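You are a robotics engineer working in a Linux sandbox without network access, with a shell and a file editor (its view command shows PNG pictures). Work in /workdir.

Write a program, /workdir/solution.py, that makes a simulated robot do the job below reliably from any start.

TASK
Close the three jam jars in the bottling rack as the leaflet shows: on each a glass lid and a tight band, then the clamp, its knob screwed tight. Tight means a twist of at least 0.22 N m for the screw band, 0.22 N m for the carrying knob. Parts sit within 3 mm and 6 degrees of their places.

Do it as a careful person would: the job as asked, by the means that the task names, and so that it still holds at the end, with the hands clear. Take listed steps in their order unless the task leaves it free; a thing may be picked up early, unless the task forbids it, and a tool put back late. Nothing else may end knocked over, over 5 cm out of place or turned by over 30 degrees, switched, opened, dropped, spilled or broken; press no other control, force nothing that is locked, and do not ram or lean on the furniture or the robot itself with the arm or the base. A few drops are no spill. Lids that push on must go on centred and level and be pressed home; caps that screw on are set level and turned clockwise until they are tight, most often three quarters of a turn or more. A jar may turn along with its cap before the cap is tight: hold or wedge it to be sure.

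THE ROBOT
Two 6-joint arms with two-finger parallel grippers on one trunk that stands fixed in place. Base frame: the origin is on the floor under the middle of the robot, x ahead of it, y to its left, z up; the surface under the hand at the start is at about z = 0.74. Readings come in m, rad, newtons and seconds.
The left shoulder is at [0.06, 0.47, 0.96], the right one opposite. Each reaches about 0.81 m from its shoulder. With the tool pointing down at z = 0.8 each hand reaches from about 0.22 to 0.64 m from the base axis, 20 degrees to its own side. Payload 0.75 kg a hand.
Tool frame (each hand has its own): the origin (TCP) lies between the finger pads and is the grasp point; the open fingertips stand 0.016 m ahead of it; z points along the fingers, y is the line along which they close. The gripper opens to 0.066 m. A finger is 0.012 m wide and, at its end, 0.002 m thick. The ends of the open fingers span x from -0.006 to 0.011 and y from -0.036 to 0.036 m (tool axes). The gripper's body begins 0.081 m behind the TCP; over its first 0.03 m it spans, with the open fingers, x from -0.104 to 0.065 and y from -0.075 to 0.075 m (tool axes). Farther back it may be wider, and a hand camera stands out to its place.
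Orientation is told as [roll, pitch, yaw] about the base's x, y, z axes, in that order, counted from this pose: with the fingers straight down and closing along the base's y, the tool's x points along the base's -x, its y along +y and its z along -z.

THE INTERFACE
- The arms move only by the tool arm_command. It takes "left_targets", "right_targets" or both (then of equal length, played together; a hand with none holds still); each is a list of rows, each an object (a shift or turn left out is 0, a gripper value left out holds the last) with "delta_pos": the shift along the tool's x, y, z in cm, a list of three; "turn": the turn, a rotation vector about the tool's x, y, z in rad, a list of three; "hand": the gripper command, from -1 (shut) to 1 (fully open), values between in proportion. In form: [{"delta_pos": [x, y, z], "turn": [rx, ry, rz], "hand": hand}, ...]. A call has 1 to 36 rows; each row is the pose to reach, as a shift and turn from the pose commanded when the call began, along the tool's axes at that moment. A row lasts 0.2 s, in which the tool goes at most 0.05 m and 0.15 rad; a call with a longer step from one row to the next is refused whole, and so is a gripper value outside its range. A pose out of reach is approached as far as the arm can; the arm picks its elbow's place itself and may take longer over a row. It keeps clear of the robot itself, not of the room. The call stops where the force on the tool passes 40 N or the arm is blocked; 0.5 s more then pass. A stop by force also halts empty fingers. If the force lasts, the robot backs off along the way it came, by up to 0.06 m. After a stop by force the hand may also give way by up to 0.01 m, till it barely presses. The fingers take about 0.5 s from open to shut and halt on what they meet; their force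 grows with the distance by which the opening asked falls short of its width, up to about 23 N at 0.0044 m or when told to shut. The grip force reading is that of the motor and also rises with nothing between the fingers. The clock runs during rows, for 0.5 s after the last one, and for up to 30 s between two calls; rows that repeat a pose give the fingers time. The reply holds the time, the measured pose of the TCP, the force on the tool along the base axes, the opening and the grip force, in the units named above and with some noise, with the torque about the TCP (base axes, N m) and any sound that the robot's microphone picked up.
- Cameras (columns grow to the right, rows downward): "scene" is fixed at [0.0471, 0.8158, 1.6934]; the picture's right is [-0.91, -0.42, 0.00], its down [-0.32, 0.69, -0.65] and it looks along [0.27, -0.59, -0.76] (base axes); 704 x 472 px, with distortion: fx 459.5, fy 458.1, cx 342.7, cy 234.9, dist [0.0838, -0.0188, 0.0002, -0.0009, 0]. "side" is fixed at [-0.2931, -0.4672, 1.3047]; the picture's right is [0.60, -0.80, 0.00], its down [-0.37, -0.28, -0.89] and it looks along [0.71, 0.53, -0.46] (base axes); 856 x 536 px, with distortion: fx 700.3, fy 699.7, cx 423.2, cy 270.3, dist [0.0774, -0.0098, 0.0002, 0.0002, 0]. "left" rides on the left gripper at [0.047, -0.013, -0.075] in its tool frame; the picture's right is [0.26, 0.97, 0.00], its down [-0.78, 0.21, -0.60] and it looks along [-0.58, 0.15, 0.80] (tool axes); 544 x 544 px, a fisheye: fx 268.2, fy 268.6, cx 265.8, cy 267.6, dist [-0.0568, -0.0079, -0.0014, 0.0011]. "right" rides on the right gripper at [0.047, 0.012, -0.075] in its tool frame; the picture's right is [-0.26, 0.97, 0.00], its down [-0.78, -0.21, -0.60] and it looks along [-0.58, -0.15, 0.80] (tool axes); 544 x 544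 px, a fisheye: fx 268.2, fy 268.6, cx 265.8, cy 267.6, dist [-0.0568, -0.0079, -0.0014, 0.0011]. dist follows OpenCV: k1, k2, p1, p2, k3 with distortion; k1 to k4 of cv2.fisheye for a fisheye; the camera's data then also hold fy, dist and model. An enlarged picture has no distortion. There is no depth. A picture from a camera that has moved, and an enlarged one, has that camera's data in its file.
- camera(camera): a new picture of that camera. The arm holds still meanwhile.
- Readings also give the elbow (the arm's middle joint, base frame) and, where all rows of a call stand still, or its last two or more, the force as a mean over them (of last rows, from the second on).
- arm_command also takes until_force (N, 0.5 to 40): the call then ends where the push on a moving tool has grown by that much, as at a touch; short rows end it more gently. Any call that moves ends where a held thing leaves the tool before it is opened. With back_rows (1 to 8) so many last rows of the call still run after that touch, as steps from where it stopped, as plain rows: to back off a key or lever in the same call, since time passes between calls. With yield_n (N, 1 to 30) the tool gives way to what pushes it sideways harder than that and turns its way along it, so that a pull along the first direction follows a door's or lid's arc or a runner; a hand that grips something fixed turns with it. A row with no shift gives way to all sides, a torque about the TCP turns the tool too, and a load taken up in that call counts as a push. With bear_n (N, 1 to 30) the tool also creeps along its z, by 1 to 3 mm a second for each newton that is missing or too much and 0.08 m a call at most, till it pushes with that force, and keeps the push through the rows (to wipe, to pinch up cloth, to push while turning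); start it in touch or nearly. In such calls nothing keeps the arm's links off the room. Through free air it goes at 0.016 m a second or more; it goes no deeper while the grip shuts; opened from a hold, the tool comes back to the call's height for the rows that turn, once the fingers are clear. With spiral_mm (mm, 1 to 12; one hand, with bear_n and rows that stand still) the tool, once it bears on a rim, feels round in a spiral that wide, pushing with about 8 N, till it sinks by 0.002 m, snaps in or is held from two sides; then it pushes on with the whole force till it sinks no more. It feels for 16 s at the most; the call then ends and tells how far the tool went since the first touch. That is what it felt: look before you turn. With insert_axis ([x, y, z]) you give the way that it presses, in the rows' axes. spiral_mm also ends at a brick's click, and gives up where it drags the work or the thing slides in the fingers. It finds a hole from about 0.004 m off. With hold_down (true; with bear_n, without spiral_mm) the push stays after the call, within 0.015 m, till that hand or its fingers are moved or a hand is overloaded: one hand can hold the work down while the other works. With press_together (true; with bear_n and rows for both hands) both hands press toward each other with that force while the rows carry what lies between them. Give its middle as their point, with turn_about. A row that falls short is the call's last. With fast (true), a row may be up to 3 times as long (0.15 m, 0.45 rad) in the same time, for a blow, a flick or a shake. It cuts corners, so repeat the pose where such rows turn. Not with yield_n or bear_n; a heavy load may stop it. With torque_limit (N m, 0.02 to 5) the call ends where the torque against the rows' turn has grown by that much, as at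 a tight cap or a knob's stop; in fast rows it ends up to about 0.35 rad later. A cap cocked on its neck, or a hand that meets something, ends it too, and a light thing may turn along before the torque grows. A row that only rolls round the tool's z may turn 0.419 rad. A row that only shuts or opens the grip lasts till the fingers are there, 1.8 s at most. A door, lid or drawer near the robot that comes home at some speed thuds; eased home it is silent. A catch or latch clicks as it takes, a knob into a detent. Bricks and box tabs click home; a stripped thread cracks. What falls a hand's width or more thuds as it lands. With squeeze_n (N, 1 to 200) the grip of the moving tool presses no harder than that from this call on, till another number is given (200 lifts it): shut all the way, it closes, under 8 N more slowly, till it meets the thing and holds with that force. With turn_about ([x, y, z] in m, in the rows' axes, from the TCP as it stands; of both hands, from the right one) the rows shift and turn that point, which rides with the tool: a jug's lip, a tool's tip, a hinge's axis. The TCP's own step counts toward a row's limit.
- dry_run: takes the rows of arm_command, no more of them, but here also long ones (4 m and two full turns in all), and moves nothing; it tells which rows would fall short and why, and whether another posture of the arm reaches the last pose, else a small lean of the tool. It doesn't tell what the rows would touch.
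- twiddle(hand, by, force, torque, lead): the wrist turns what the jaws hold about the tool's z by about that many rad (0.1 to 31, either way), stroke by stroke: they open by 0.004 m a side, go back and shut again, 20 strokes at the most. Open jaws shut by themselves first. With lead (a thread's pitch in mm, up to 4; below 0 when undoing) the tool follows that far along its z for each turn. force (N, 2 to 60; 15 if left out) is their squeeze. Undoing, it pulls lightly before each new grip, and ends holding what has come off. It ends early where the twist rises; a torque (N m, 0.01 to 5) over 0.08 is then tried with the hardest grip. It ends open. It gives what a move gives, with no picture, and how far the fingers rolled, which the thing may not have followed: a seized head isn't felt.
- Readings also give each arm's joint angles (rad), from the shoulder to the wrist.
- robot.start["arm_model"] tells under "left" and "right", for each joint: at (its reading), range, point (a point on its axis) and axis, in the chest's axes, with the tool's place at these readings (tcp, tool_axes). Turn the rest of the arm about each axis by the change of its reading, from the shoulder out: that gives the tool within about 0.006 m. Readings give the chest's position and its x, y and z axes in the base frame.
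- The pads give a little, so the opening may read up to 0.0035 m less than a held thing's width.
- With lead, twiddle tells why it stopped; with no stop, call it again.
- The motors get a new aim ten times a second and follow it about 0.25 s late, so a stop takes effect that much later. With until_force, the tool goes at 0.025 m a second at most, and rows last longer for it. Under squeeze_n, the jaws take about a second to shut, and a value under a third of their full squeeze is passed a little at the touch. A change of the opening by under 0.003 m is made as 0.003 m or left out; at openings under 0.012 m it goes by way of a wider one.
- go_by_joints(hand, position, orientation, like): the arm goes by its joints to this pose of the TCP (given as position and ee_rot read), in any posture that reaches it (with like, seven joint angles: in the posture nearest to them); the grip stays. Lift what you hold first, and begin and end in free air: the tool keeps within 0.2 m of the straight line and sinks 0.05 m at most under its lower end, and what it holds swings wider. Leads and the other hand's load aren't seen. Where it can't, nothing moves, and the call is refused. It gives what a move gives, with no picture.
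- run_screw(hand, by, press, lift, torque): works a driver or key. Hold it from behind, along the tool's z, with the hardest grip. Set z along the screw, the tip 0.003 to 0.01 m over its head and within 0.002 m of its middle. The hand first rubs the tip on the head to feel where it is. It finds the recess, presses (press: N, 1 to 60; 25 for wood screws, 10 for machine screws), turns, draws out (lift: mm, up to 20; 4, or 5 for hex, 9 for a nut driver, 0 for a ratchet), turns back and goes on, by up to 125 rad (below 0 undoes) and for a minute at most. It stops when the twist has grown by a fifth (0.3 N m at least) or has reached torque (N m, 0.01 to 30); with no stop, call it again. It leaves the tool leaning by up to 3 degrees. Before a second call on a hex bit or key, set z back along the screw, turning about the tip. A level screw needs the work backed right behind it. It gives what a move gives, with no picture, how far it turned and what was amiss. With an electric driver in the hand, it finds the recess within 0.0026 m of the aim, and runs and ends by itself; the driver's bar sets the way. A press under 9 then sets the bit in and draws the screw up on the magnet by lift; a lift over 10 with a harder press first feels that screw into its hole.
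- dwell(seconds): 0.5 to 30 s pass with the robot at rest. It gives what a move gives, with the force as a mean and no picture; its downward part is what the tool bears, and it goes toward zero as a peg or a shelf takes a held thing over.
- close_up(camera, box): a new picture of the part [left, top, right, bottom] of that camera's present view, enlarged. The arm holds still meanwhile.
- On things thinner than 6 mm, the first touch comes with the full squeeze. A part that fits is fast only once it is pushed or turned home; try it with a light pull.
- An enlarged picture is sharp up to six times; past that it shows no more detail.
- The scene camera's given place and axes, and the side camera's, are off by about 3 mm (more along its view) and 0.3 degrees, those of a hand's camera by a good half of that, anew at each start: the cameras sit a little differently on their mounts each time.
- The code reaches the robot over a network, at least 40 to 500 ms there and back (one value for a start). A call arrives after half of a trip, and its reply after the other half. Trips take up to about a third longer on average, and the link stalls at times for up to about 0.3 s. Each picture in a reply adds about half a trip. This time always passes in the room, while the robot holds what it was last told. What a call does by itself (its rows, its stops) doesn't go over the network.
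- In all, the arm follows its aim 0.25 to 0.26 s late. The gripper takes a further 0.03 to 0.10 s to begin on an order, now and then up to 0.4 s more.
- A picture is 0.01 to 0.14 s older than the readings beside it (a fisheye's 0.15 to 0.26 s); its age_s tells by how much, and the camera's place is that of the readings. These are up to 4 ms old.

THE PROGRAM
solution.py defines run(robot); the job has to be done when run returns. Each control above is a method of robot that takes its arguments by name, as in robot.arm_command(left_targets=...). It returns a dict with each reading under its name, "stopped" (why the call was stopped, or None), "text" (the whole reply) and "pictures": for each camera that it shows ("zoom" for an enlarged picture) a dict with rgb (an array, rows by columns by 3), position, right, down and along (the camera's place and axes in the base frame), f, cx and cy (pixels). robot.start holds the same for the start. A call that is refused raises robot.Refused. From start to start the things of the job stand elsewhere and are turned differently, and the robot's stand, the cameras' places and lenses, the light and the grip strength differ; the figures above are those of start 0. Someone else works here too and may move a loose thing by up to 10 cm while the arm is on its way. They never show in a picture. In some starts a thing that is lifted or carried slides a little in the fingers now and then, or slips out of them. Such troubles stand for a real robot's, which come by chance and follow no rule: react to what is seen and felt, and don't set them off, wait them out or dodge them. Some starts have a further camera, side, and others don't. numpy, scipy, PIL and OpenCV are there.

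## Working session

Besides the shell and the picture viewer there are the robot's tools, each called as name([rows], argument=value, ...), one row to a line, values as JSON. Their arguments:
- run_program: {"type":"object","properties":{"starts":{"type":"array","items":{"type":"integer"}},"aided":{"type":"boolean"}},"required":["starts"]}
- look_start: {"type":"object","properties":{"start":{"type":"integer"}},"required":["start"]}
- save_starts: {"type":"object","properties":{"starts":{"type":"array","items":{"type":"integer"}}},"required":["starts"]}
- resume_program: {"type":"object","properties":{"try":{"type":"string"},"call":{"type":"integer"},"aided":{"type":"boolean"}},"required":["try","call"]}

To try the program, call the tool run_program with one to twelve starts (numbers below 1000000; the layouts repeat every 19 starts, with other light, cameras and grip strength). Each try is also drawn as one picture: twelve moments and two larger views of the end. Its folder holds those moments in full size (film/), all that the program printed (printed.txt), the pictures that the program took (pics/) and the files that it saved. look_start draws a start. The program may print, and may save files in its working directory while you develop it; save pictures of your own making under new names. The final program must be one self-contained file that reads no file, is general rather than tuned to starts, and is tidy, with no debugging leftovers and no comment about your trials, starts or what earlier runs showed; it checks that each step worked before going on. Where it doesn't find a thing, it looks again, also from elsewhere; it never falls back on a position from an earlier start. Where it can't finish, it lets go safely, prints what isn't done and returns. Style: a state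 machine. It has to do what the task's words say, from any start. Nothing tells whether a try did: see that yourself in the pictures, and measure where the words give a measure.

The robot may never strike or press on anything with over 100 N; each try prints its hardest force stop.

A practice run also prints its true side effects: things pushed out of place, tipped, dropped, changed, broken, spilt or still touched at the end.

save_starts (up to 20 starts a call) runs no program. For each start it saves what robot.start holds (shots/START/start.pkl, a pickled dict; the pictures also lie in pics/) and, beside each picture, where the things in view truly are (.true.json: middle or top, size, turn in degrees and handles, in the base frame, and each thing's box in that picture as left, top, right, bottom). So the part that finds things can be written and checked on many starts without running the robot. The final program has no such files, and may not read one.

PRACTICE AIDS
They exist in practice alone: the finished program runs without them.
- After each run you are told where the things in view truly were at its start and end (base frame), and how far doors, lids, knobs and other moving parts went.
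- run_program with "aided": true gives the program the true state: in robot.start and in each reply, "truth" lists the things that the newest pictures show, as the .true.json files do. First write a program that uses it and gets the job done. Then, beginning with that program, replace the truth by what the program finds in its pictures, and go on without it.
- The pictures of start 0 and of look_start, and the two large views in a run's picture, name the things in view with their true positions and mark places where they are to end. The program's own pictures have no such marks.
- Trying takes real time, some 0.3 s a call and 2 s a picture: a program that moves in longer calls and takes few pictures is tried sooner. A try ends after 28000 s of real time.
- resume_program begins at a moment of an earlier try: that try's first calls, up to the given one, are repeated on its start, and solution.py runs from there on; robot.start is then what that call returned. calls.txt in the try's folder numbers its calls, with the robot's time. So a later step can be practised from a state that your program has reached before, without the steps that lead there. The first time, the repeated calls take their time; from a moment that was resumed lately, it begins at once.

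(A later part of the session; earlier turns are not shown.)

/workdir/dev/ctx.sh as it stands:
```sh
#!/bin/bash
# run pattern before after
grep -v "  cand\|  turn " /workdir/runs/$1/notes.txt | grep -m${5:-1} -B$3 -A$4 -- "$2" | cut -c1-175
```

run_program(starts=[431,450,437,439,441,442,444,445,447,448,451,452], aided=true)

```text
start 431: the program ran to its end; ended at 1391 s after 726 calls; force stops 5, the hardest at 40 N; side effects: none; picture: runs/026_start431/film.png
truly, at the start (base frame, m): plum jam jar middle [0.4, 0.244, 0.789], turned 93.0 degrees; glass lid middle [0.455, 0.421, 0.753], turned 1.0 degrees; plum jam jar middle [0.343, 0.361, 0.777], turned 165.0 degrees; glass lid middle [0.457, 0.315, 0.759], turned 53.0 degrees; plum jam jar middle [0.742, 0.224, 0.765], turned 21.0 degrees; glass lid middle [0.586, 0.265, 0.759], turned -110.0 degrees; three-armed clamp middle [0.64, -0.147, 0.76], turned 45.0 degrees; screw band middle [0.333, -0.08, 0.75], turned -107.0 degrees; screw band middle [0.369, -0.184, 0.757], turned 142.0 degrees; screw band middle [0.507, -0.148, 0.762], turned 112.0 degrees; carrying knob middle [0.428, -0.044, 0.769], turned -91.0 degrees; bottling rack middle [0.495, 0.1, 0.814], turned -90.0 degrees; preserving board middle [0.535, 0.1, 0.746], turned -90.0 degrees
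truly, at the end (base frame, m): plum jam jar middle [0.556, 0.099, 0.799], turned 145.0 degrees; glass lid middle [0.464, 0.154, 0.837], turned -101.0 degrees; plum jam jar middle [0.461, 0.047, 0.799], turned 25.0 degrees; glass lid middle [0.461, 0.047, 0.837], turned 65.0 degrees; plum jam jar middle [0.464, 0.155, 0.799], turned 86.0 degrees; glass lid middle [0.556, 0.099, 0.837], turned -80.0 degrees; three-armed clamp middle [0.486, 0.087, 0.856], turned 149.0 degrees; screw band middle [0.556, 0.099, 0.836], turned 88.0 degrees; screw band middle [0.464, 0.155, 0.836], turned -28.0 degrees; screw band middle [0.461, 0.047, 0.836], turned -14.0 degrees; carrying knob middle [0.494, 0.1, 0.881], turned -134.0 degrees
truly, parts that move: linen top drawer slides from 0 (shut) to 230 (open) mm: 0 at the start, 0 to 0 on the way, 0 at the end
approach: the jar is not where it was
the jars are closed and clamped

start 450: the program ran to its end; ended at 379 s after 112 calls; force stops 0; side effects: none; picture: runs/026_start450/film.png
truly, at the start (base frame, m): plum jam jar middle [0.4, 0.244, 0.789], turned 93.0 degrees; glass lid middle [0.455, 0.421, 0.753], turned 1.0 degrees; plum jam jar middle [0.343, 0.361, 0.777], turned 165.0 degrees; glass lid middle [0.457, 0.315, 0.759], turned 53.0 degrees; plum jam jar middle [0.742, 0.224, 0.765], turned 21.0 degrees; glass lid middle [0.586, 0.265, 0.759], turned -110.0 degrees; three-armed clamp middle [0.64, -0.147, 0.76], turned 45.0 degrees; screw band middle [0.333, -0.08, 0.75], turned -107.0 degrees; screw band middle [0.369, -0.184, 0.757], turned 142.0 degrees; screw band middle [0.507, -0.148, 0.762], turned 112.0 degrees; carrying knob middle [0.428, -0.044, 0.769], turned -91.0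 degrees; bottling rack middle [0.495, 0.1, 0.814], turned -90.0 degrees; preserving board middle [0.535, 0.1, 0.746], turned -90.0 degrees
truly, at the end (base frame, m): plum jam jar middle [0.4, 0.244, 0.789], turned 93.0 degrees; glass lid middle [0.455, 0.421, 0.753], turned 1.0 degrees; plum jam jar middle [0.343, 0.361, 0.777], turned 165.0 degrees; glass lid middle [0.457, 0.315, 0.759], turned 53.0 degrees; plum jam jar middle [0.742, 0.224, 0.765], turned 21.0 degrees; glass lid middle [0.586, 0.265, 0.759], turned -110.0 degrees; three-armed clamp middle [0.64, -0.147, 0.76], turned 45.0 degrees; screw band middle [0.333, -0.08, 0.75], turned -107.0 degrees; screw band middle [0.369, -0.184, 0.757], turned 142.0 degrees; screw band middle [0.507, -0.148, 0.762], turned 112.0 degrees; carrying knob middle [0.428, -0.044, 0.769], turned -91.0 degrees
locate: the rack is not in sight
locate: the rack is not in sight
locate: the rack is not in sight
locate: the rack is not in sight
locate: the rack is not in sight
locate: the rack is not in sight
locate: the rack is not in sight
locate: the rack is not in sight
locate: the rack is not in sight
not done: everything

start 437: the program ran to its end; ended at 1583 s after 924 calls; force stops 10, the hardest at 40 N; side effects: none; picture: runs/026_start437/film.png
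truly, at the start (base frame, m): plum jam jar middle [0.352, 0.191, 0.782], turned 23.0 degrees; glass lid middle [0.693, 0.294, 0.755], turned 69.0 degrees; plum jam jar middle [0.644, 0.095, 0.789], turned 172.0 degrees; glass lid middle [0.537, 0.152, 0.759], turned 76.0 degrees; plum jam jar middle [0.503, 0.268, 0.789], turned 141.0 degrees; glass lid middle [0.377, 0.277, 0.755], turned -9.0 degrees; three-armed clamp middle [0.66, -0.244, 0.76], turned 87.0 degrees; screw band middle [0.438, -0.224, 0.762], turned 98.0 degrees; screw band middle [0.346, -0.278, 0.75], turned 73.0 degrees; screw band middle [0.526, -0.169, 0.762], turned 136.0 degrees; carrying knob middle [0.357, -0.171, 0.757], turned -166.0 degrees; bottling rack middle [0.495, 0.0, 0.814], turned -90.0 degrees; preserving board middle [0.535, 0.0, 0.746], turned -90.0 degrees
truly, at the end (base frame, m): plum jam jar middle [0.464, 0.053, 0.799], turned -33.0 degrees; glass lid middle [0.464, 0.053, 0.837], turned 105.0 degrees; plum jam jar middle [0.464, -0.054, 0.799], turned -153.0 degrees; glass lid middle [0.464, -0.054, 0.837], turned 84.0 degrees; plum jam jar middle [0.557, -0.001, 0.799], turned -153.0 degrees; glass lid middle [0.556, -0.001, 0.837], turned 157.0 degrees; three-armed clamp middle [0.487, -0.013, 0.856], turned 147.0 degrees; screw band middle [0.464, -0.054, 0.836], turned -140.0 degrees; screw band middle [0.464, 0.053, 0.836], turned 0.0 degrees; screw band middle [0.557, -0.001, 0.836], turned -116.0 degrees; carrying knob middle [0.495, 0.0, 0.881], turned -136.0 degrees
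truly, parts that move: linen top drawer slides from 0 (shut) to 230 (open) mm: 0 at the start, 0 to 0 on the way, 0 at the end; linen second drawer slides from 0 (shut) to 230 (open) mm: 0 at the start, 0 to 0 on the way, 0 at the end
approach: the jar is not where it was
lower: the jar does not go down on its seat
lower: the jar does not go down on its seat
the jars are closed and clamped

start 439: the program ran to its end; ended at 1583 s after 773 calls; force stops 0; side effects: none; picture: runs/026_start439/film.png
truly, at the start (base frame, m): plum jam jar middle [0.71, 0.202, 0.783], turned -14.0 degrees; glass lid middle [0.375, 0.28, 0.754], turned -169.0 degrees; plum jam jar middle [0.601, 0.279, 0.789], turned 158.0 degrees; glass lid middle [0.458, 0.239, 0.759], turned -13.0 degrees; plum jam jar middle [0.436, 0.398, 0.789], turned 1.0 degrees; glass lid middle [0.336, 0.374, 0.747], turned 125.0 degrees; three-armed clamp middle [0.618, -0.1, 0.76], turned -90.0 degrees; screw band middle [0.331, -0.052, 0.75], turned -134.0 degrees; screw band middle [0.332, -0.148, 0.75], turned 48.0 degrees; screw band middle [0.483, -0.125, 0.762], turned 75.0 degrees; carrying knob middle [0.608, -0.208, 0.769], turned 104.0 degrees; bottling rack middle [0.495, 0.1, 0.814], turned -90.0 degrees; preserving board middle [0.535, 0.1, 0.746], turned -90.0 degrees
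truly, at the end (base frame, m): plum jam jar middle [0.465, 0.153, 0.799], turned 27.0 degrees; glass lid middle [0.465, 0.153, 0.837], turned 116.0 degrees; plum jam jar middle [0.557, 0.099, 0.799], turned 149.0 degrees; glass lid middle [0.558, 0.099, 0.837], turned 43.0 degrees; plum jam jar middle [0.465, 0.046, 0.799], turned -153.0 degrees; glass lid middle [0.465, 0.046, 0.837], turned -171.0 degrees; three-armed clamp middle [0.488, 0.087, 0.856], turned 150.0 degrees; screw band middle [0.557, 0.099, 0.836], turned 64.0 degrees; screw band middle [0.465, 0.153, 0.836], turned -81.0 degrees; screw band middle [0.465, 0.046, 0.836], turned -156.0 degrees; carrying knob middle [0.496, 0.1, 0.881], turned -179.0 degrees
truly, parts that move: linen top drawer slides from 0 (shut) to 230 (open) mm: 0 at the start, 0 to 0 on the way, 0 at the end; linen second drawer slides from 0 (shut) to 230 (open) mm: 0 at the start, 0 to 0 on the way, 0 at the end
lower: the jar does not go down on its seat
inspect: the clamp sits badly
approach: the knob is not where it was
the jars are closed and clamped

start 441: the program ran to its end; ended at 1687 s after 957 calls; force stops 4, the hardest at 40 N; side effects: none; picture: runs/026_start441/film.png
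truly, at the start (base frame, m): plum jam jar middle [0.505, 0.179, 0.789], turned 21.0 degrees; glass lid middle [0.348, 0.179, 0.747], turned -9.0 degrees; plum jam jar middle [0.524, 0.265, 0.789], turned 176.0 degrees; glass lid middle [0.423, 0.15, 0.759], turned 96.0 degrees; plum jam jar middle [0.653, 0.174, 0.789], turned -1.0 degrees; glass lid middle [0.363, 0.246, 0.747], turned 128.0 degrees; three-armed clamp middle [0.587, -0.275, 0.76], turned -10.0 degrees; screw band middle [0.335, -0.133, 0.75], turned 142.0 degrees; screw band middle [0.445, -0.28, 0.762], turned 30.0 degrees; screw band middle [0.349, -0.25, 0.75], turned 1.0 degrees; carrying knob middle [0.355, 0.111, 0.757], turned 104.0 degrees; bottling rack middle [0.495, 0.0, 0.814], turned -90.0 degrees; preserving board middle [0.535, 0.0, 0.746], turned -90.0 degrees
truly, at the end (base frame, m): plum jam jar middle [0.464, 0.053, 0.799], turned 87.0 degrees; glass lid middle [0.465, 0.053, 0.837], turned -23.0 degrees; plum jam jar middle [0.464, -0.054, 0.799], turned 147.0 degrees; glass lid middle [0.557, 0.0, 0.837], turned 178.0 degrees; plum jam jar middle [0.557, -0.001, 0.799], turned 28.0 degrees; glass lid middle [0.463, -0.055, 0.837], turned 158.0 degrees; three-armed clamp middle [0.487, -0.014, 0.856], turned 149.0 degrees; screw band middle [0.464, -0.054, 0.836], turned 9.0 degrees; screw band middle [0.557, -0.001, 0.836], turned 119.0 degrees; screw band middle [0.464, 0.053, 0.836], turned -168.0 degrees; carrying knob middle [0.495, -0.001, 0.881], turned 47.0 degrees
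truly, parts that move: linen top drawer slides from 0 (shut) to 230 (open) mm: 0 at the start, 0 to 0 on the way, 0 at the end
lower: the jar does not go down on its seat
lower: the jar does not go down on its seat
lower: the jar does not go down on its seat
inspect: the clamp sits badly
the jars are closed and clamped

start 442: the program ran to its end; ended at 1442 s after 745 calls; force stops 0; side effects: none; picture: runs/026_start442/film.png
truly, at the start (base frame, m): plum jam jar middle [0.35, 0.303, 0.781], turned 143.0 degrees; glass lid middle [0.462, 0.421, 0.754], turned 141.0 degrees; plum jam jar middle [0.725, 0.223, 0.781], turned 92.0 degrees; glass lid middle [0.692, 0.384, 0.755], turned -115.0 degrees; plum jam jar middle [0.59, 0.389, 0.789], turned 104.0 degrees; glass lid middle [0.368, 0.412, 0.75], turned -42.0 degrees; three-armed clamp middle [0.594, -0.112, 0.76], turned -66.0 degrees; screw band middle [0.464, -0.219, 0.759], turned -163.0 degrees; screw band middle [0.455, -0.134, 0.762], turned 68.0 degrees; screw band middle [0.34, -0.062, 0.75], turned -39.0 degrees; carrying knob middle [0.386, -0.227, 0.757], turned 155.0 degrees; bottling rack middle [0.495, 0.1, 0.814], turned -90.0 degrees; preserving board middle [0.535, 0.1, 0.746], turned -90.0 degrees; pointed tree half middle [0.39, -0.168, 0.579], turned -90.0 degrees; peppermint stick middle [0.46, -0.185, 0.567], turned -90.0 degrees
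truly, at the end (base frame, m): plum jam jar middle [0.465, 0.153, 0.799], turned 87.0 degrees; glass lid middle [0.557, 0.1, 0.837], turned 8.0 degrees; plum jam jar middle [0.465, 0.046, 0.799], turned -153.0 degrees; glass lid middle [0.465, 0.045, 0.837], turned -96.0 degrees; plum jam jar middle [0.558, 0.099, 0.799], turned 147.0 degrees; glass lid middle [0.465, 0.153, 0.837], turned -129.0 degrees; three-armed clamp middle [0.511, 0.098, 0.856], turned -90.0 degrees; screw band middle [0.465, 0.046, 0.836], turned 119.0 degrees; screw band middle [0.465, 0.153, 0.836], turned -14.0 degrees; screw band middle [0.558, 0.099, 0.836], turned 136.0 degrees; carrying knob middle [0.496, 0.099, 0.881], turned 180.0 degrees
truly, parts that move: linen top drawer slides from 0 (shut) to 230 (open) mm: 0 at the start, 0 to 0 on the way, 0 at the end
the jars are closed and clamped

start 444: the program ran to its end; ended at 1484 s after 778 calls; force stops 5, the hardest at 40 N; side effects: none; picture: runs/026_start444/film.png
truly, at the start (base frame, m): plum jam jar middle [0.46, 0.265, 0.789], turned 73.0 degrees; glass lid middle [0.494, 0.369, 0.759], turned -11.0 degrees; plum jam jar middle [0.313, 0.285, 0.765], turned 173.0 degrees; glass lid middle [0.572, 0.384, 0.759], turned -115.0 degrees; plum jam jar middle [0.65, 0.193, 0.789], turned -10.0 degrees; glass lid middle [0.652, 0.269, 0.759], turned 105.0 degrees; three-armed clamp middle [0.618, -0.1, 0.76], turned -90.0 degrees; screw band middle [0.371, -0.123, 0.758], turned 170.0 degrees; screw band middle [0.436, -0.219, 0.759], turned 99.0 degrees; screw band middle [0.516, -0.22, 0.759], turned 137.0 degrees; carrying knob middle [0.357, -0.019, 0.757], turned -172.0 degrees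; bottling rack middle [0.495, 0.1, 0.814], turned -90.0 degrees; preserving board middle [0.535, 0.1, 0.746], turned -90.0 degrees; pointed tree half middle [0.39, -0.168, 0.579], turned -90.0 degrees; chocolate chimney middle [0.458, -0.108, 0.552], turned -90.0 degrees; peppermint stick middle [0.46, -0.185, 0.567], turned -90.0 degrees
truly, at the end (base frame, m): plum jam jar middle [0.557, 0.1, 0.799], turned 147.0 degrees; glass lid middle [0.464, 0.153, 0.837], turned -22.0 degrees; plum jam jar middle [0.464, 0.047, 0.799], turned -153.0 degrees; glass lid middle [0.557, 0.1, 0.837], turned -82.0 degrees; plum jam jar middle [0.464, 0.154, 0.799], turned -93.0 degrees; glass lid middle [0.464, 0.046, 0.837], turned 44.0 degrees; three-armed clamp middle [0.51, 0.1, 0.856], turned -89.0 degrees; screw band middle [0.557, 0.1, 0.836], turned -8.0 degrees; screw band middle [0.464, 0.154, 0.836], turned 148.0 degrees; screw band middle [0.464, 0.047, 0.836], turned 22.0 degrees; carrying knob middle [0.495, 0.1, 0.881], turned 129.0 degrees
truly, parts that move: linen top drawer slides from 0 (shut) to 230 (open) mm: 0 at the start, 0 to 0 on the way, 0 at the end
approach: the jar is not where it was
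inspect: the clamp sits badly
the jars are closed and clamped

start 445: the program ran to its end; ended at 1433 s after 831 calls; force stops 20, the hardest at 40 N; side effects: none; picture: runs/026_start445/film.png
truly, at the start (base frame, m): plum jam jar middle [0.342, 0.145, 0.777], turned 160.0 degrees; glass lid middle [0.446, 0.253, 0.759], turned -134.0 degrees; plum jam jar middle [0.665, 0.141, 0.789], turned 164.0 degrees; glass lid middle [0.35, 0.309, 0.747], turned -109.0 degrees; plum jam jar middle [0.633, 0.296, 0.789], turned -153.0 degrees; glass lid middle [0.452, 0.138, 0.759], turned -16.0 degrees; three-armed clamp middle [0.646, -0.211, 0.76], turned 10.0 degrees; screw band middle [0.433, -0.307, 0.762], turned 54.0 degrees; screw band middle [0.331, -0.112, 0.75], turned -111.0 degrees; screw band middle [0.405, -0.22, 0.762], turned 113.0 degrees; carrying knob middle [0.477, -0.163, 0.769], turned -47.0 degrees; bottling rack middle [0.495, 0.0, 0.814], turned -90.0 degrees; preserving board middle [0.535, 0.0, 0.746], turned -90.0 degrees
truly, at the end (base frame, m): plum jam jar middle [0.464, -0.053, 0.799], turned -152.0 degrees; glass lid middle [0.463, -0.054, 0.837], turned -167.0 degrees; plum jam jar middle [0.464, 0.054, 0.799], turned 147.0 degrees; glass lid middle [0.463, 0.053, 0.837], turned -179.0 degrees; plum jam jar middle [0.557, 0.0, 0.799], turned 147.0 degrees; glass lid middle [0.557, -0.001, 0.837], turned 61.0 degrees; three-armed clamp middle [0.489, 0.013, 0.856], turned 30.0 degrees; screw band middle [0.464, 0.054, 0.836], turned -110.0 degrees; screw band middle [0.464, -0.053, 0.836], turned 117.0 degrees; screw band middle [0.557, 0.0, 0.836], turned -52.0 degrees; carrying knob middle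 [0.495, 0.0, 0.881], turned -91.0 degrees
truly, parts that move: linen top drawer slides from 0 (shut) to 230 (open) mm: 0 at the start, 0 to 0 on the way, 0 at the end; linen second drawer slides from 0 (shut) to 230 (open) mm: 0 at the start, 0 to 0 on the way, 0 at the end
grasp: the fingers do not get down to the jar
approach: the jar is not where it was
the jars are closed and clamped

start 447: the program ran to its end; ended at 1442 s after 731 calls; force stops 2, the hardest at 40 N; side effects: none; picture: runs/026_start447/film.png
truly, at the start (base frame, m): plum jam jar middle [0.537, 0.249, 0.789], turned 126.0 degrees; glass lid middle [0.646, 0.092, 0.759], turned -88.0 degrees; plum jam jar middle [0.552, 0.091, 0.789], turned 96.0 degrees; glass lid middle [0.539, 0.162, 0.759], turned -87.0 degrees; plum jam jar middle [0.333, 0.146, 0.777], turned 66.0 degrees; glass lid middle [0.626, 0.205, 0.759], turned -77.0 degrees; three-armed clamp middle [0.618, -0.25, 0.76], turned -90.0 degrees; screw band middle [0.429, -0.247, 0.762], turned -95.0 degrees; screw band middle [0.33, -0.246, 0.75], turned -144.0 degrees; screw band middle [0.353, -0.328, 0.75], turned -101.0 degrees; carrying knob middle [0.512, -0.29, 0.769], turned 149.0 degrees; bottling rack middle [0.495, -0.05, 0.814], turned -90.0 degrees; preserving board middle [0.535, -0.05, 0.746], turned -90.0 degrees
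truly, at the end (base frame, m): plum jam jar middle [0.464, -0.104, 0.799], turned 87.0 degrees; glass lid middle [0.465, 0.003, 0.837], turned -153.0 degrees; plum jam jar middle [0.464, 0.003, 0.799], turned 87.0 degrees; glass lid middle [0.557, -0.05, 0.837], turned -47.0 degrees; plum jam jar middle [0.557, -0.05, 0.799], turned 27.0 degrees; glass lid middle [0.464, -0.104, 0.837], turned 110.0 degrees; three-armed clamp middle [0.511, -0.05, 0.856], turned -90.0 degrees; screw band middle [0.557, -0.05, 0.836], turned 109.0 degrees; screw band middle [0.464, -0.104, 0.836], turned 99.0 degrees; screw band middle [0.464, 0.003, 0.836], turned -22.0 degrees; carrying knob middle [0.495, -0.05, 0.881], turned -178.0 degrees
the jars are closed and clamped

start 448: the program ran to its end; ended at 1441 s after 742 calls; force stops 7, the hardest at 40 N; side effects: none; picture: runs/026_start448/film.png
truly, at the start (base frame, m): plum jam jar middle [0.52, 0.21, 0.789], turned -90.0 degrees; glass lid middle [0.399, -0.098, 0.759], turned 54.0 degrees; plum jam jar middle [0.649, 0.21, 0.789], turned 165.0 degrees; glass lid middle [0.368, 0.302, 0.75], turned 167.0 degrees; plum jam jar middle [0.636, 0.351, 0.789], turned -168.0 degrees; glass lid middle [0.437, 0.318, 0.759], turned 55.0 degrees; three-armed clamp middle [0.639, -0.189, 0.76], turned 108.0 degrees; screw band middle [0.332, -0.214, 0.75], turned 16.0 degrees; screw band middle [0.439, -0.251, 0.762], turned -165.0 degrees; screw band middle [0.515, -0.162, 0.762], turned 1.0 degrees; carrying knob middle [0.406, -0.17, 0.769], turned 98.0 degrees; bottling rack middle [0.495, 0.05, 0.814], turned -90.0 degrees; preserving board middle [0.535, 0.05, 0.746], turned -90.0 degrees
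truly, at the end (base frame, m): plum jam jar middle [0.465, 0.103, 0.799], turned -153.0 degrees; glass lid middle [0.465, -0.003, 0.837], turned -3.0 degrees; plum jam jar middle [0.465, -0.004, 0.799], turned 147.0 degrees; glass lid middle [0.465, 0.103, 0.837], turned 57.0 degrees; plum jam jar middle [0.558, 0.049, 0.799], turned 147.0 degrees; glass lid middle [0.558, 0.049, 0.837], turned 108.0 degrees; three-armed clamp middle [0.488, 0.036, 0.856], turned 149.0 degrees; screw band middle [0.465, -0.004, 0.836], turned -109.0 degrees; screw band middle [0.558, 0.049, 0.836], turned -155.0 degrees; screw band middle [0.465, 0.103, 0.836], turned 159.0 degrees; carrying knob middle [0.496, 0.05, 0.881], turned 138.0 degrees
truly, parts that move: linen top drawer slides from 0 (shut) to 230 (open) mm: 0 at the start, 0 to 0 on the way, 0 at the end
carry: the jar has slipped out of the fingers
approach: the jar is not where it was
grasp: the fingers do not get down to the band
the jars are closed and clamped

start 451: the program ran to its end; ended at 1536 s after 747 calls; force stops 9, the hardest at 40 N; side effects: none; picture: runs/026_start451/film.png
truly, at the start (base frame, m): plum jam jar middle [0.339, 0.302, 0.777], turned -90.0 degrees; glass lid middle [0.36, 0.399, 0.747], turned -12.0 degrees; plum jam jar middle [0.71, 0.221, 0.783], turned 91.0 degrees; glass lid middle [0.456, 0.419, 0.754], turned 178.0 degrees; plum jam jar middle [0.649, 0.359, 0.789], turned -120.0 degrees; glass lid middle [0.518, 0.315, 0.759], turned 126.0 degrees; three-armed clamp middle [0.645, -0.106, 0.76], turned -170.0 degrees; screw band middle [0.356, -0.089, 0.75], turned -142.0 degrees; screw band middle [0.43, -0.15, 0.762], turned -90.0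 degrees; screw band middle [0.35, -0.192, 0.75], turned -131.0 degrees; carrying knob middle [0.5, -0.126, 0.769], turned 149.0 degrees; bottling rack middle [0.495, 0.1, 0.814], turned -90.0 degrees; preserving board middle [0.535, 0.1, 0.746], turned -90.0 degrees
truly, at the end (base frame, m): plum jam jar middle [0.464, 0.046, 0.799], turned 147.0 degrees; glass lid middle [0.463, 0.046, 0.837], turned 78.0 degrees; plum jam jar middle [0.464, 0.154, 0.799], turned -33.0 degrees; glass lid middle [0.464, 0.154, 0.837], turned 159.0 degrees; plum jam jar middle [0.557, 0.1, 0.799], turned -153.0 degrees; glass lid middle [0.557, 0.1, 0.837], turned 80.0 degrees; three-armed clamp middle [0.487, 0.113, 0.856], turned 29.0 degrees; screw band middle [0.557, 0.1, 0.836], turned 47.0 degrees; screw band middle [0.464, 0.046, 0.836], turned 51.0 degrees; screw band middle [0.464, 0.154, 0.836], turned 111.0 degrees; carrying knob middle [0.495, 0.1, 0.881], turned -133.0 degrees
truly, parts that move: linen top drawer slides from 0 (shut) to 230 (open) mm: 0 at the start, 0 to 0 on the way, 0 at the end
carry: the lid has turned in the fingers
the jars are closed and clamped

start 452: the program ran to its end; ended at 1499 s after 830 calls; force stops 3, the hardest at 40 N; side effects: none; picture: runs/026_start452/film.png
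truly, at the start (base frame, m): plum jam jar middle [0.35, 0.244, 0.782], turned 86.0 degrees; glass lid middle [0.599, 0.242, 0.759], turned 139.0 degrees; plum jam jar middle [0.524, 0.168, 0.789], turned 7.0 degrees; glass lid middle [0.352, 0.177, 0.747], turned 127.0 degrees; plum jam jar middle [0.753, 0.316, 0.765], turned 66.0 degrees; glass lid middle [0.657, 0.094, 0.759], turned -73.0 degrees; three-armed clamp middle [0.648, -0.183, 0.76], turned 92.0 degrees; screw band middle [0.341, -0.144, 0.75], turned -123.0 degrees; screw band middle [0.37, -0.321, 0.756], turned -161.0 degrees; screw band middle [0.509, -0.239, 0.762], turned -89.0 degrees; carrying knob middle [0.39, -0.241, 0.769], turned 138.0 degrees; bottling rack middle [0.495, 0.0, 0.814], turned -90.0 degrees; preserving board middle [0.535, 0.0, 0.746], turned -90.0 degrees
truly, at the end (base frame, m): plum jam jar middle [0.557, -0.001, 0.799], turned -153.0 degrees; glass lid middle [0.557, 0.0, 0.837], turned 101.0 degrees; plum jam jar middle [0.464, -0.053, 0.799], turned -32.0 degrees; glass lid middle [0.464, -0.054, 0.837], turned 107.0 degrees; plum jam jar middle [0.464, 0.054, 0.799], turned -33.0 degrees; glass lid middle [0.464, 0.053, 0.837], turned -134.0 degrees; three-armed clamp middle [0.487, -0.013, 0.856], turned 151.0 degrees; screw band middle [0.464, -0.053, 0.836], turned 118.0 degrees; screw band middle [0.464, 0.054, 0.836], turned 150.0 degrees; screw band middle [0.557, -0.001, 0.836], turned 124.0 degrees; carrying knob middle [0.495, 0.0, 0.881], turned -180.0 degrees
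truly, parts that move: linen top drawer slides from 0 (shut) to 230 (open) mm: 0 at the start, 0 to 0 on the way, 0 at the end
inspect: the clamp sits badly
the jars are closed and clamped
```

```bash
cd /workdir; cp -r src backup/src_026; head -24 runs/026_start450/notes.txt; ls runs/026_start450/pics | head; for r in 439 441 444 452; do echo == $r; bash dev/ctx.sh 026_start$r "sits badly" 17 0 | grep -v " look" | cut -c1-190; done
```

```text
LOCATE t=0 #0
   resync #1
   resync #3
rack 0.11
rack 0.14
rack 0.11
rack 0.14
rack 0.13
rack 0.15
!!! SETBACK the rack is not in sight
RECOVER t=47 #14
LOCATE t=47 #14
rack 0.12
rack 0.14
rack 0.11
rack 0.14
rack 0.12
rack 0.14
!!! SETBACK the rack is not in sight
RECOVER t=89 #26
LOCATE t=89 #26
rack 0.12
rack 0.14
rack 0.11
000_left.json
000_left.png
000_right.json
000_right.png
000_scene.json
000_scene.png
000_side.json
000_side.png
007_scene.json
007_scene.png
== 439
  down (0.0 1.0 -0.8) (29 -24 0.7)
   resync #563
  down (-0.2 0.6 -1.3) (9.8 -7.6 13.0)
  measure n90 q0.44 x4.5 (0.0 0.2 0.5 3.4 16.4 81) clamp(494 96 857) t1 <err(1.4 -0.9 0.8) t0 y-0.7>
  measure n74 q0.25 x4.1 (3.2 0.4 0.5 151 -158 66) clamp(497 96 857) t36 <err(4.6 -0.7 0.8) t0 y-5.1>
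  measure n81 q0.27 x3.5 (1.1 1.6 2.8 41 -142 85) clamp(495 98 859) t24 <err(2.5 0.5 3.1) t0 y-3.4>
  measure n88 q0.45 x3.3 (-0.0 -0.1 0.2 134 -235 93) clamp(494 96 856) t1 <err(1.4 -1.2 0.5) t0 y0.1>
  measure n83 q0.48 x0.4 (0.1 -0.1 0.2 -20 -6.6 101) clamp(494 96 856) t1 <err(1.5 -1.2 0.5) t0 y0.5>
  measure n90 q0.48 x3.3 (0.5 0.3 1.1 -158 219 101) clamp(495 96 857) t1 <err(1.9 -0.8 1.3) t0 y0.5>
  measure n66 q0.27 x4.3 (-1.3 -0.8 -0.9 -220 195 155) clamp(493 95 855) t16 <err(0.1 -1.9 -0.7) t0 y4.0>
  measure n70 q0.15 x1.4 (-1.3 -0.6 2.7 -104 68 74) clamp(493 95 859) t41 <err(0.1 -1.7 3.0) t0 y-7.0>
  down (0.2 0.7 -1.5) (9.8 -7.6 13.0)
INSPECT t=1135 #569
  measure n149 q0.46 x1.9 (0.0 0.2 0.9 -13.0 4.9 109) clamp(494 95 856) t1 <err(1.2 -0.9 0.4) t0 y0.9>
  seated (-0.0 0.1 0.9) 0.80 6.27
!!! SETBACK the clamp sits badly
== 441
  settle (-0.8 -0.5 -2.8) #726
  measure n98 q0.48 x0.0 (0.0 -0.0 0.0 -0.0 -0.4 -0.3) clamp(495 -3.6 887) t0 <err(1.4 -2.1 0.5) t3 y0.1>
  hover (-1.4 -0.5 32)
LOWER t=1249 #727
  down (0.7 -0.8 1.6) (29 23 -0.9)
  measure n98 q0.49 x0.0 (-0.0 0.1 -0.2 9.2 3.0 1.8) clamp(496 -4.3 872) t1 <err(1.4 -1.8 0.8) t3 y-0.6>
  down (-0.5 -0.9 -3.7) (-18.7 -14.8 0.6)
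  down (0.5 -0.8 -0.7) (3.1 -0.5 7.4)
  measure n85 q0.48 x0.3 (-0.0 0.1 -0.1 20 -5.4 15.3) clamp(496 -4.1 857) t1 <err(1.3 -1.7 1.2) t2 y-0.5>
  down (-0.7 -0.6 -0.8) (3.1 -0.5 7.4)
INSPECT t=1262 #736
  measure n124 q0.45 x5.4 (-0.1 -0.3 4.6 -6.0 -0.6 10.6) clamp(496 -3.4 860) t0 <err(0.9 -2.1 4.1) t0 y-0.7>
  seated (-0.1 -0.4 4.6) 0.34 0.61
!!! SETBACK the clamp sits badly
== 444
  settle (-0.2 0.6 -0.1) #610
  measure n116 q0.46 x0.0 (-0.0 -0.0 0.1 -0.8 2.6 -0.4) clamp(495 98 889) t0 <err(0.3 -0.5 0.2) t1 y-0.0>
  hover (-0.2 0.7 34)
LOWER t=1133 #611
  down (1.2 -1.2 2.4) (-0.9 -0.4 3.8)
  measure n112 q0.50 x0.6 (-0.5 0.1 -0.0 23 38 13.4) clamp(496 97 872) t2 <err(-0.2 0.2 0.5) t3 y-0.0>
  down (0.5 -0.3 -3.0) (7.2 -5.4 4.3)
  down (1.1 -0.9 -0.8) (23 -19.5 -2.5)
  measure n86 q0.46 x5.4 (-0.3 0.2 0.3 -5.2 -4.8 90) clamp(496 96 857) t1 <err(-1.1 0.3 1.2) t1 y0.3>
  down (0.8 -0.8 -0.8) (23 -19.5 -2.5)
INSPECT t=1146 #620
  measure n151 q0.49 x2.3 (0.6 -0.9 1.7 2.3 -21 93) clamp(496 96 857) t1 <err(-0.2 0.2 1.2) t0 y0.4>
  seated (0.8 -0.8 1.7) 1.22 5.33
!!! SETBACK the clamp sits badly
== 452
  settle (0.1 0.3 1.7) #620
  measure n97 q0.47 x0.0 (0.0 -0.0 0.1 0.1 0.9 -0.9) clamp(490 3.1 891) t0 <err(-0.8 -0.5 1.1) t1 y-0.1>
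  hover (0.1 0.8 36)
LOWER t=1080 #621
  down (-0.1 -1.7 -0.6) (-8.1 -8.8 1.0)
  measure n97 q0.45 x0.0 (-0.0 0.0 0.0 -1.9 3.2 -0.4) clamp(489 1.4 875) t0 <err(-0.4 -0.2 0.8) t1 y-0.1>
  down (-0.6 -1.0 -0.7) (-8.1 -8.8 1.0)
  down (1.0 -1.5 2.4) (1.5 1.7 4.1)
  measure n80 q0.43 x4.4 (-0.1 -0.3 0.5 -72 29 -69) clamp(489 3.0 857) t5 <err(-0.3 -0.9 1.0) t1 y1.2>
  down (-0.5 -0.0 -0.9) (-6.0 -7.5 2.8)
INSPECT t=1093 #630
  measure n133 q0.40 x2.2 (-0.4 1.1 1.3 12.6 1.3 -104) clamp(489 3.7 857) t1 <err(-1.5 -0.2 0.8) t0 y-0.9>
  seated (-0.4 1.2 1.3) 0.73 -5.95
!!! SETBACK the clamp sits badly
```

View /workdir/runs/026_start450/film.png

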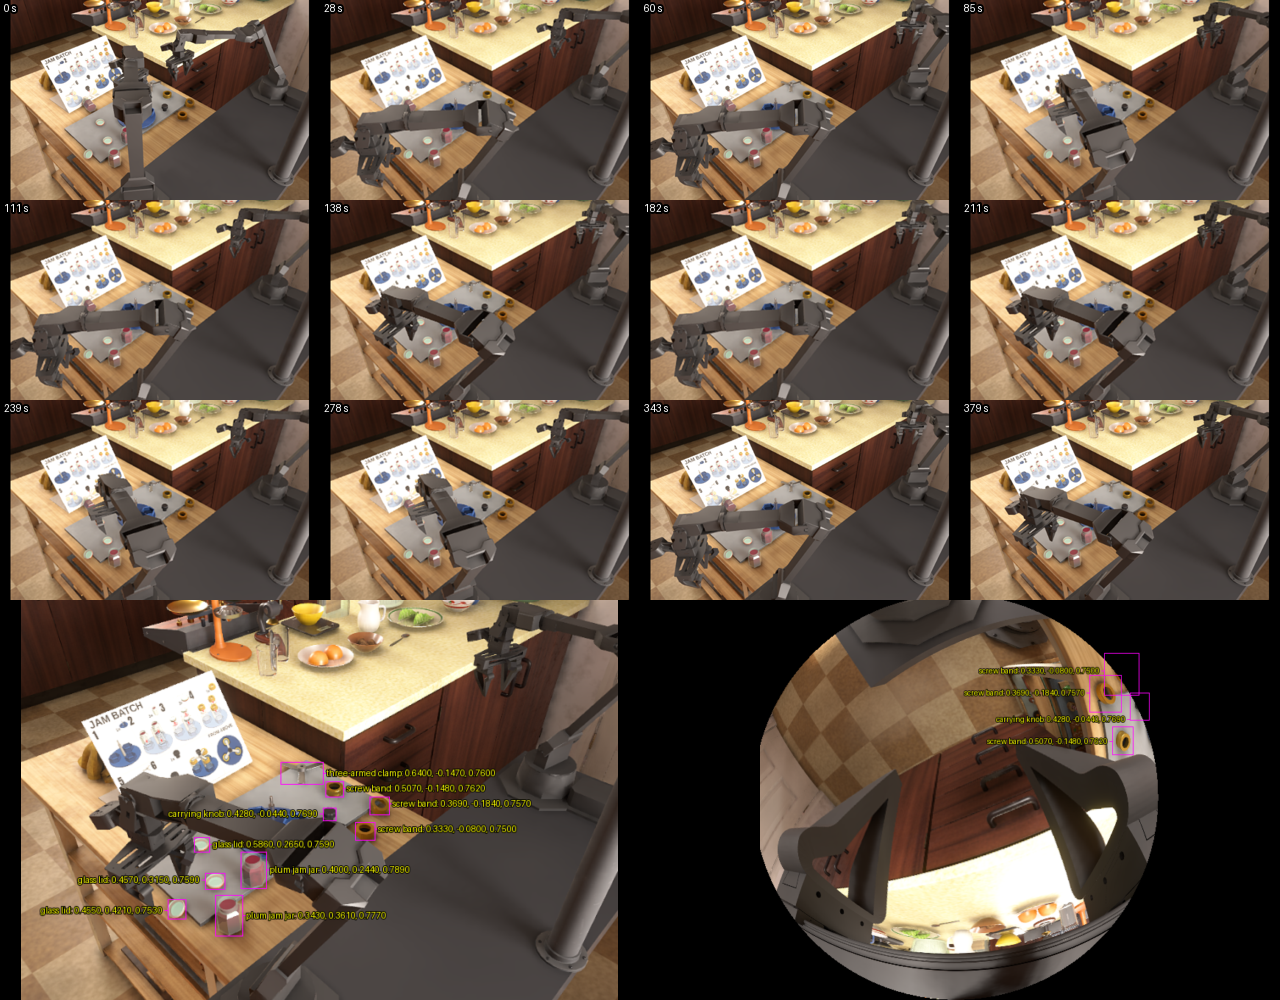

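```bash
cd /workdir && ls && wc -l src/*.py
```

```text
backup
build.py
dev
mont.py
pics
runs
shots
solution.py
src
start0
t.py
tmp
  163 src/a_geometry.py
  283 src/b_shapes.py
  195 src/c_vision.py
   70 src/d_kinematics.py
   97 src/e_arm.py
  100 src/f_calibration.py
  128 src/g_hand.py
  172 src/h_finding.py
  222 src/i_planning.py
  554 src/j_job.py
 1984 total
```

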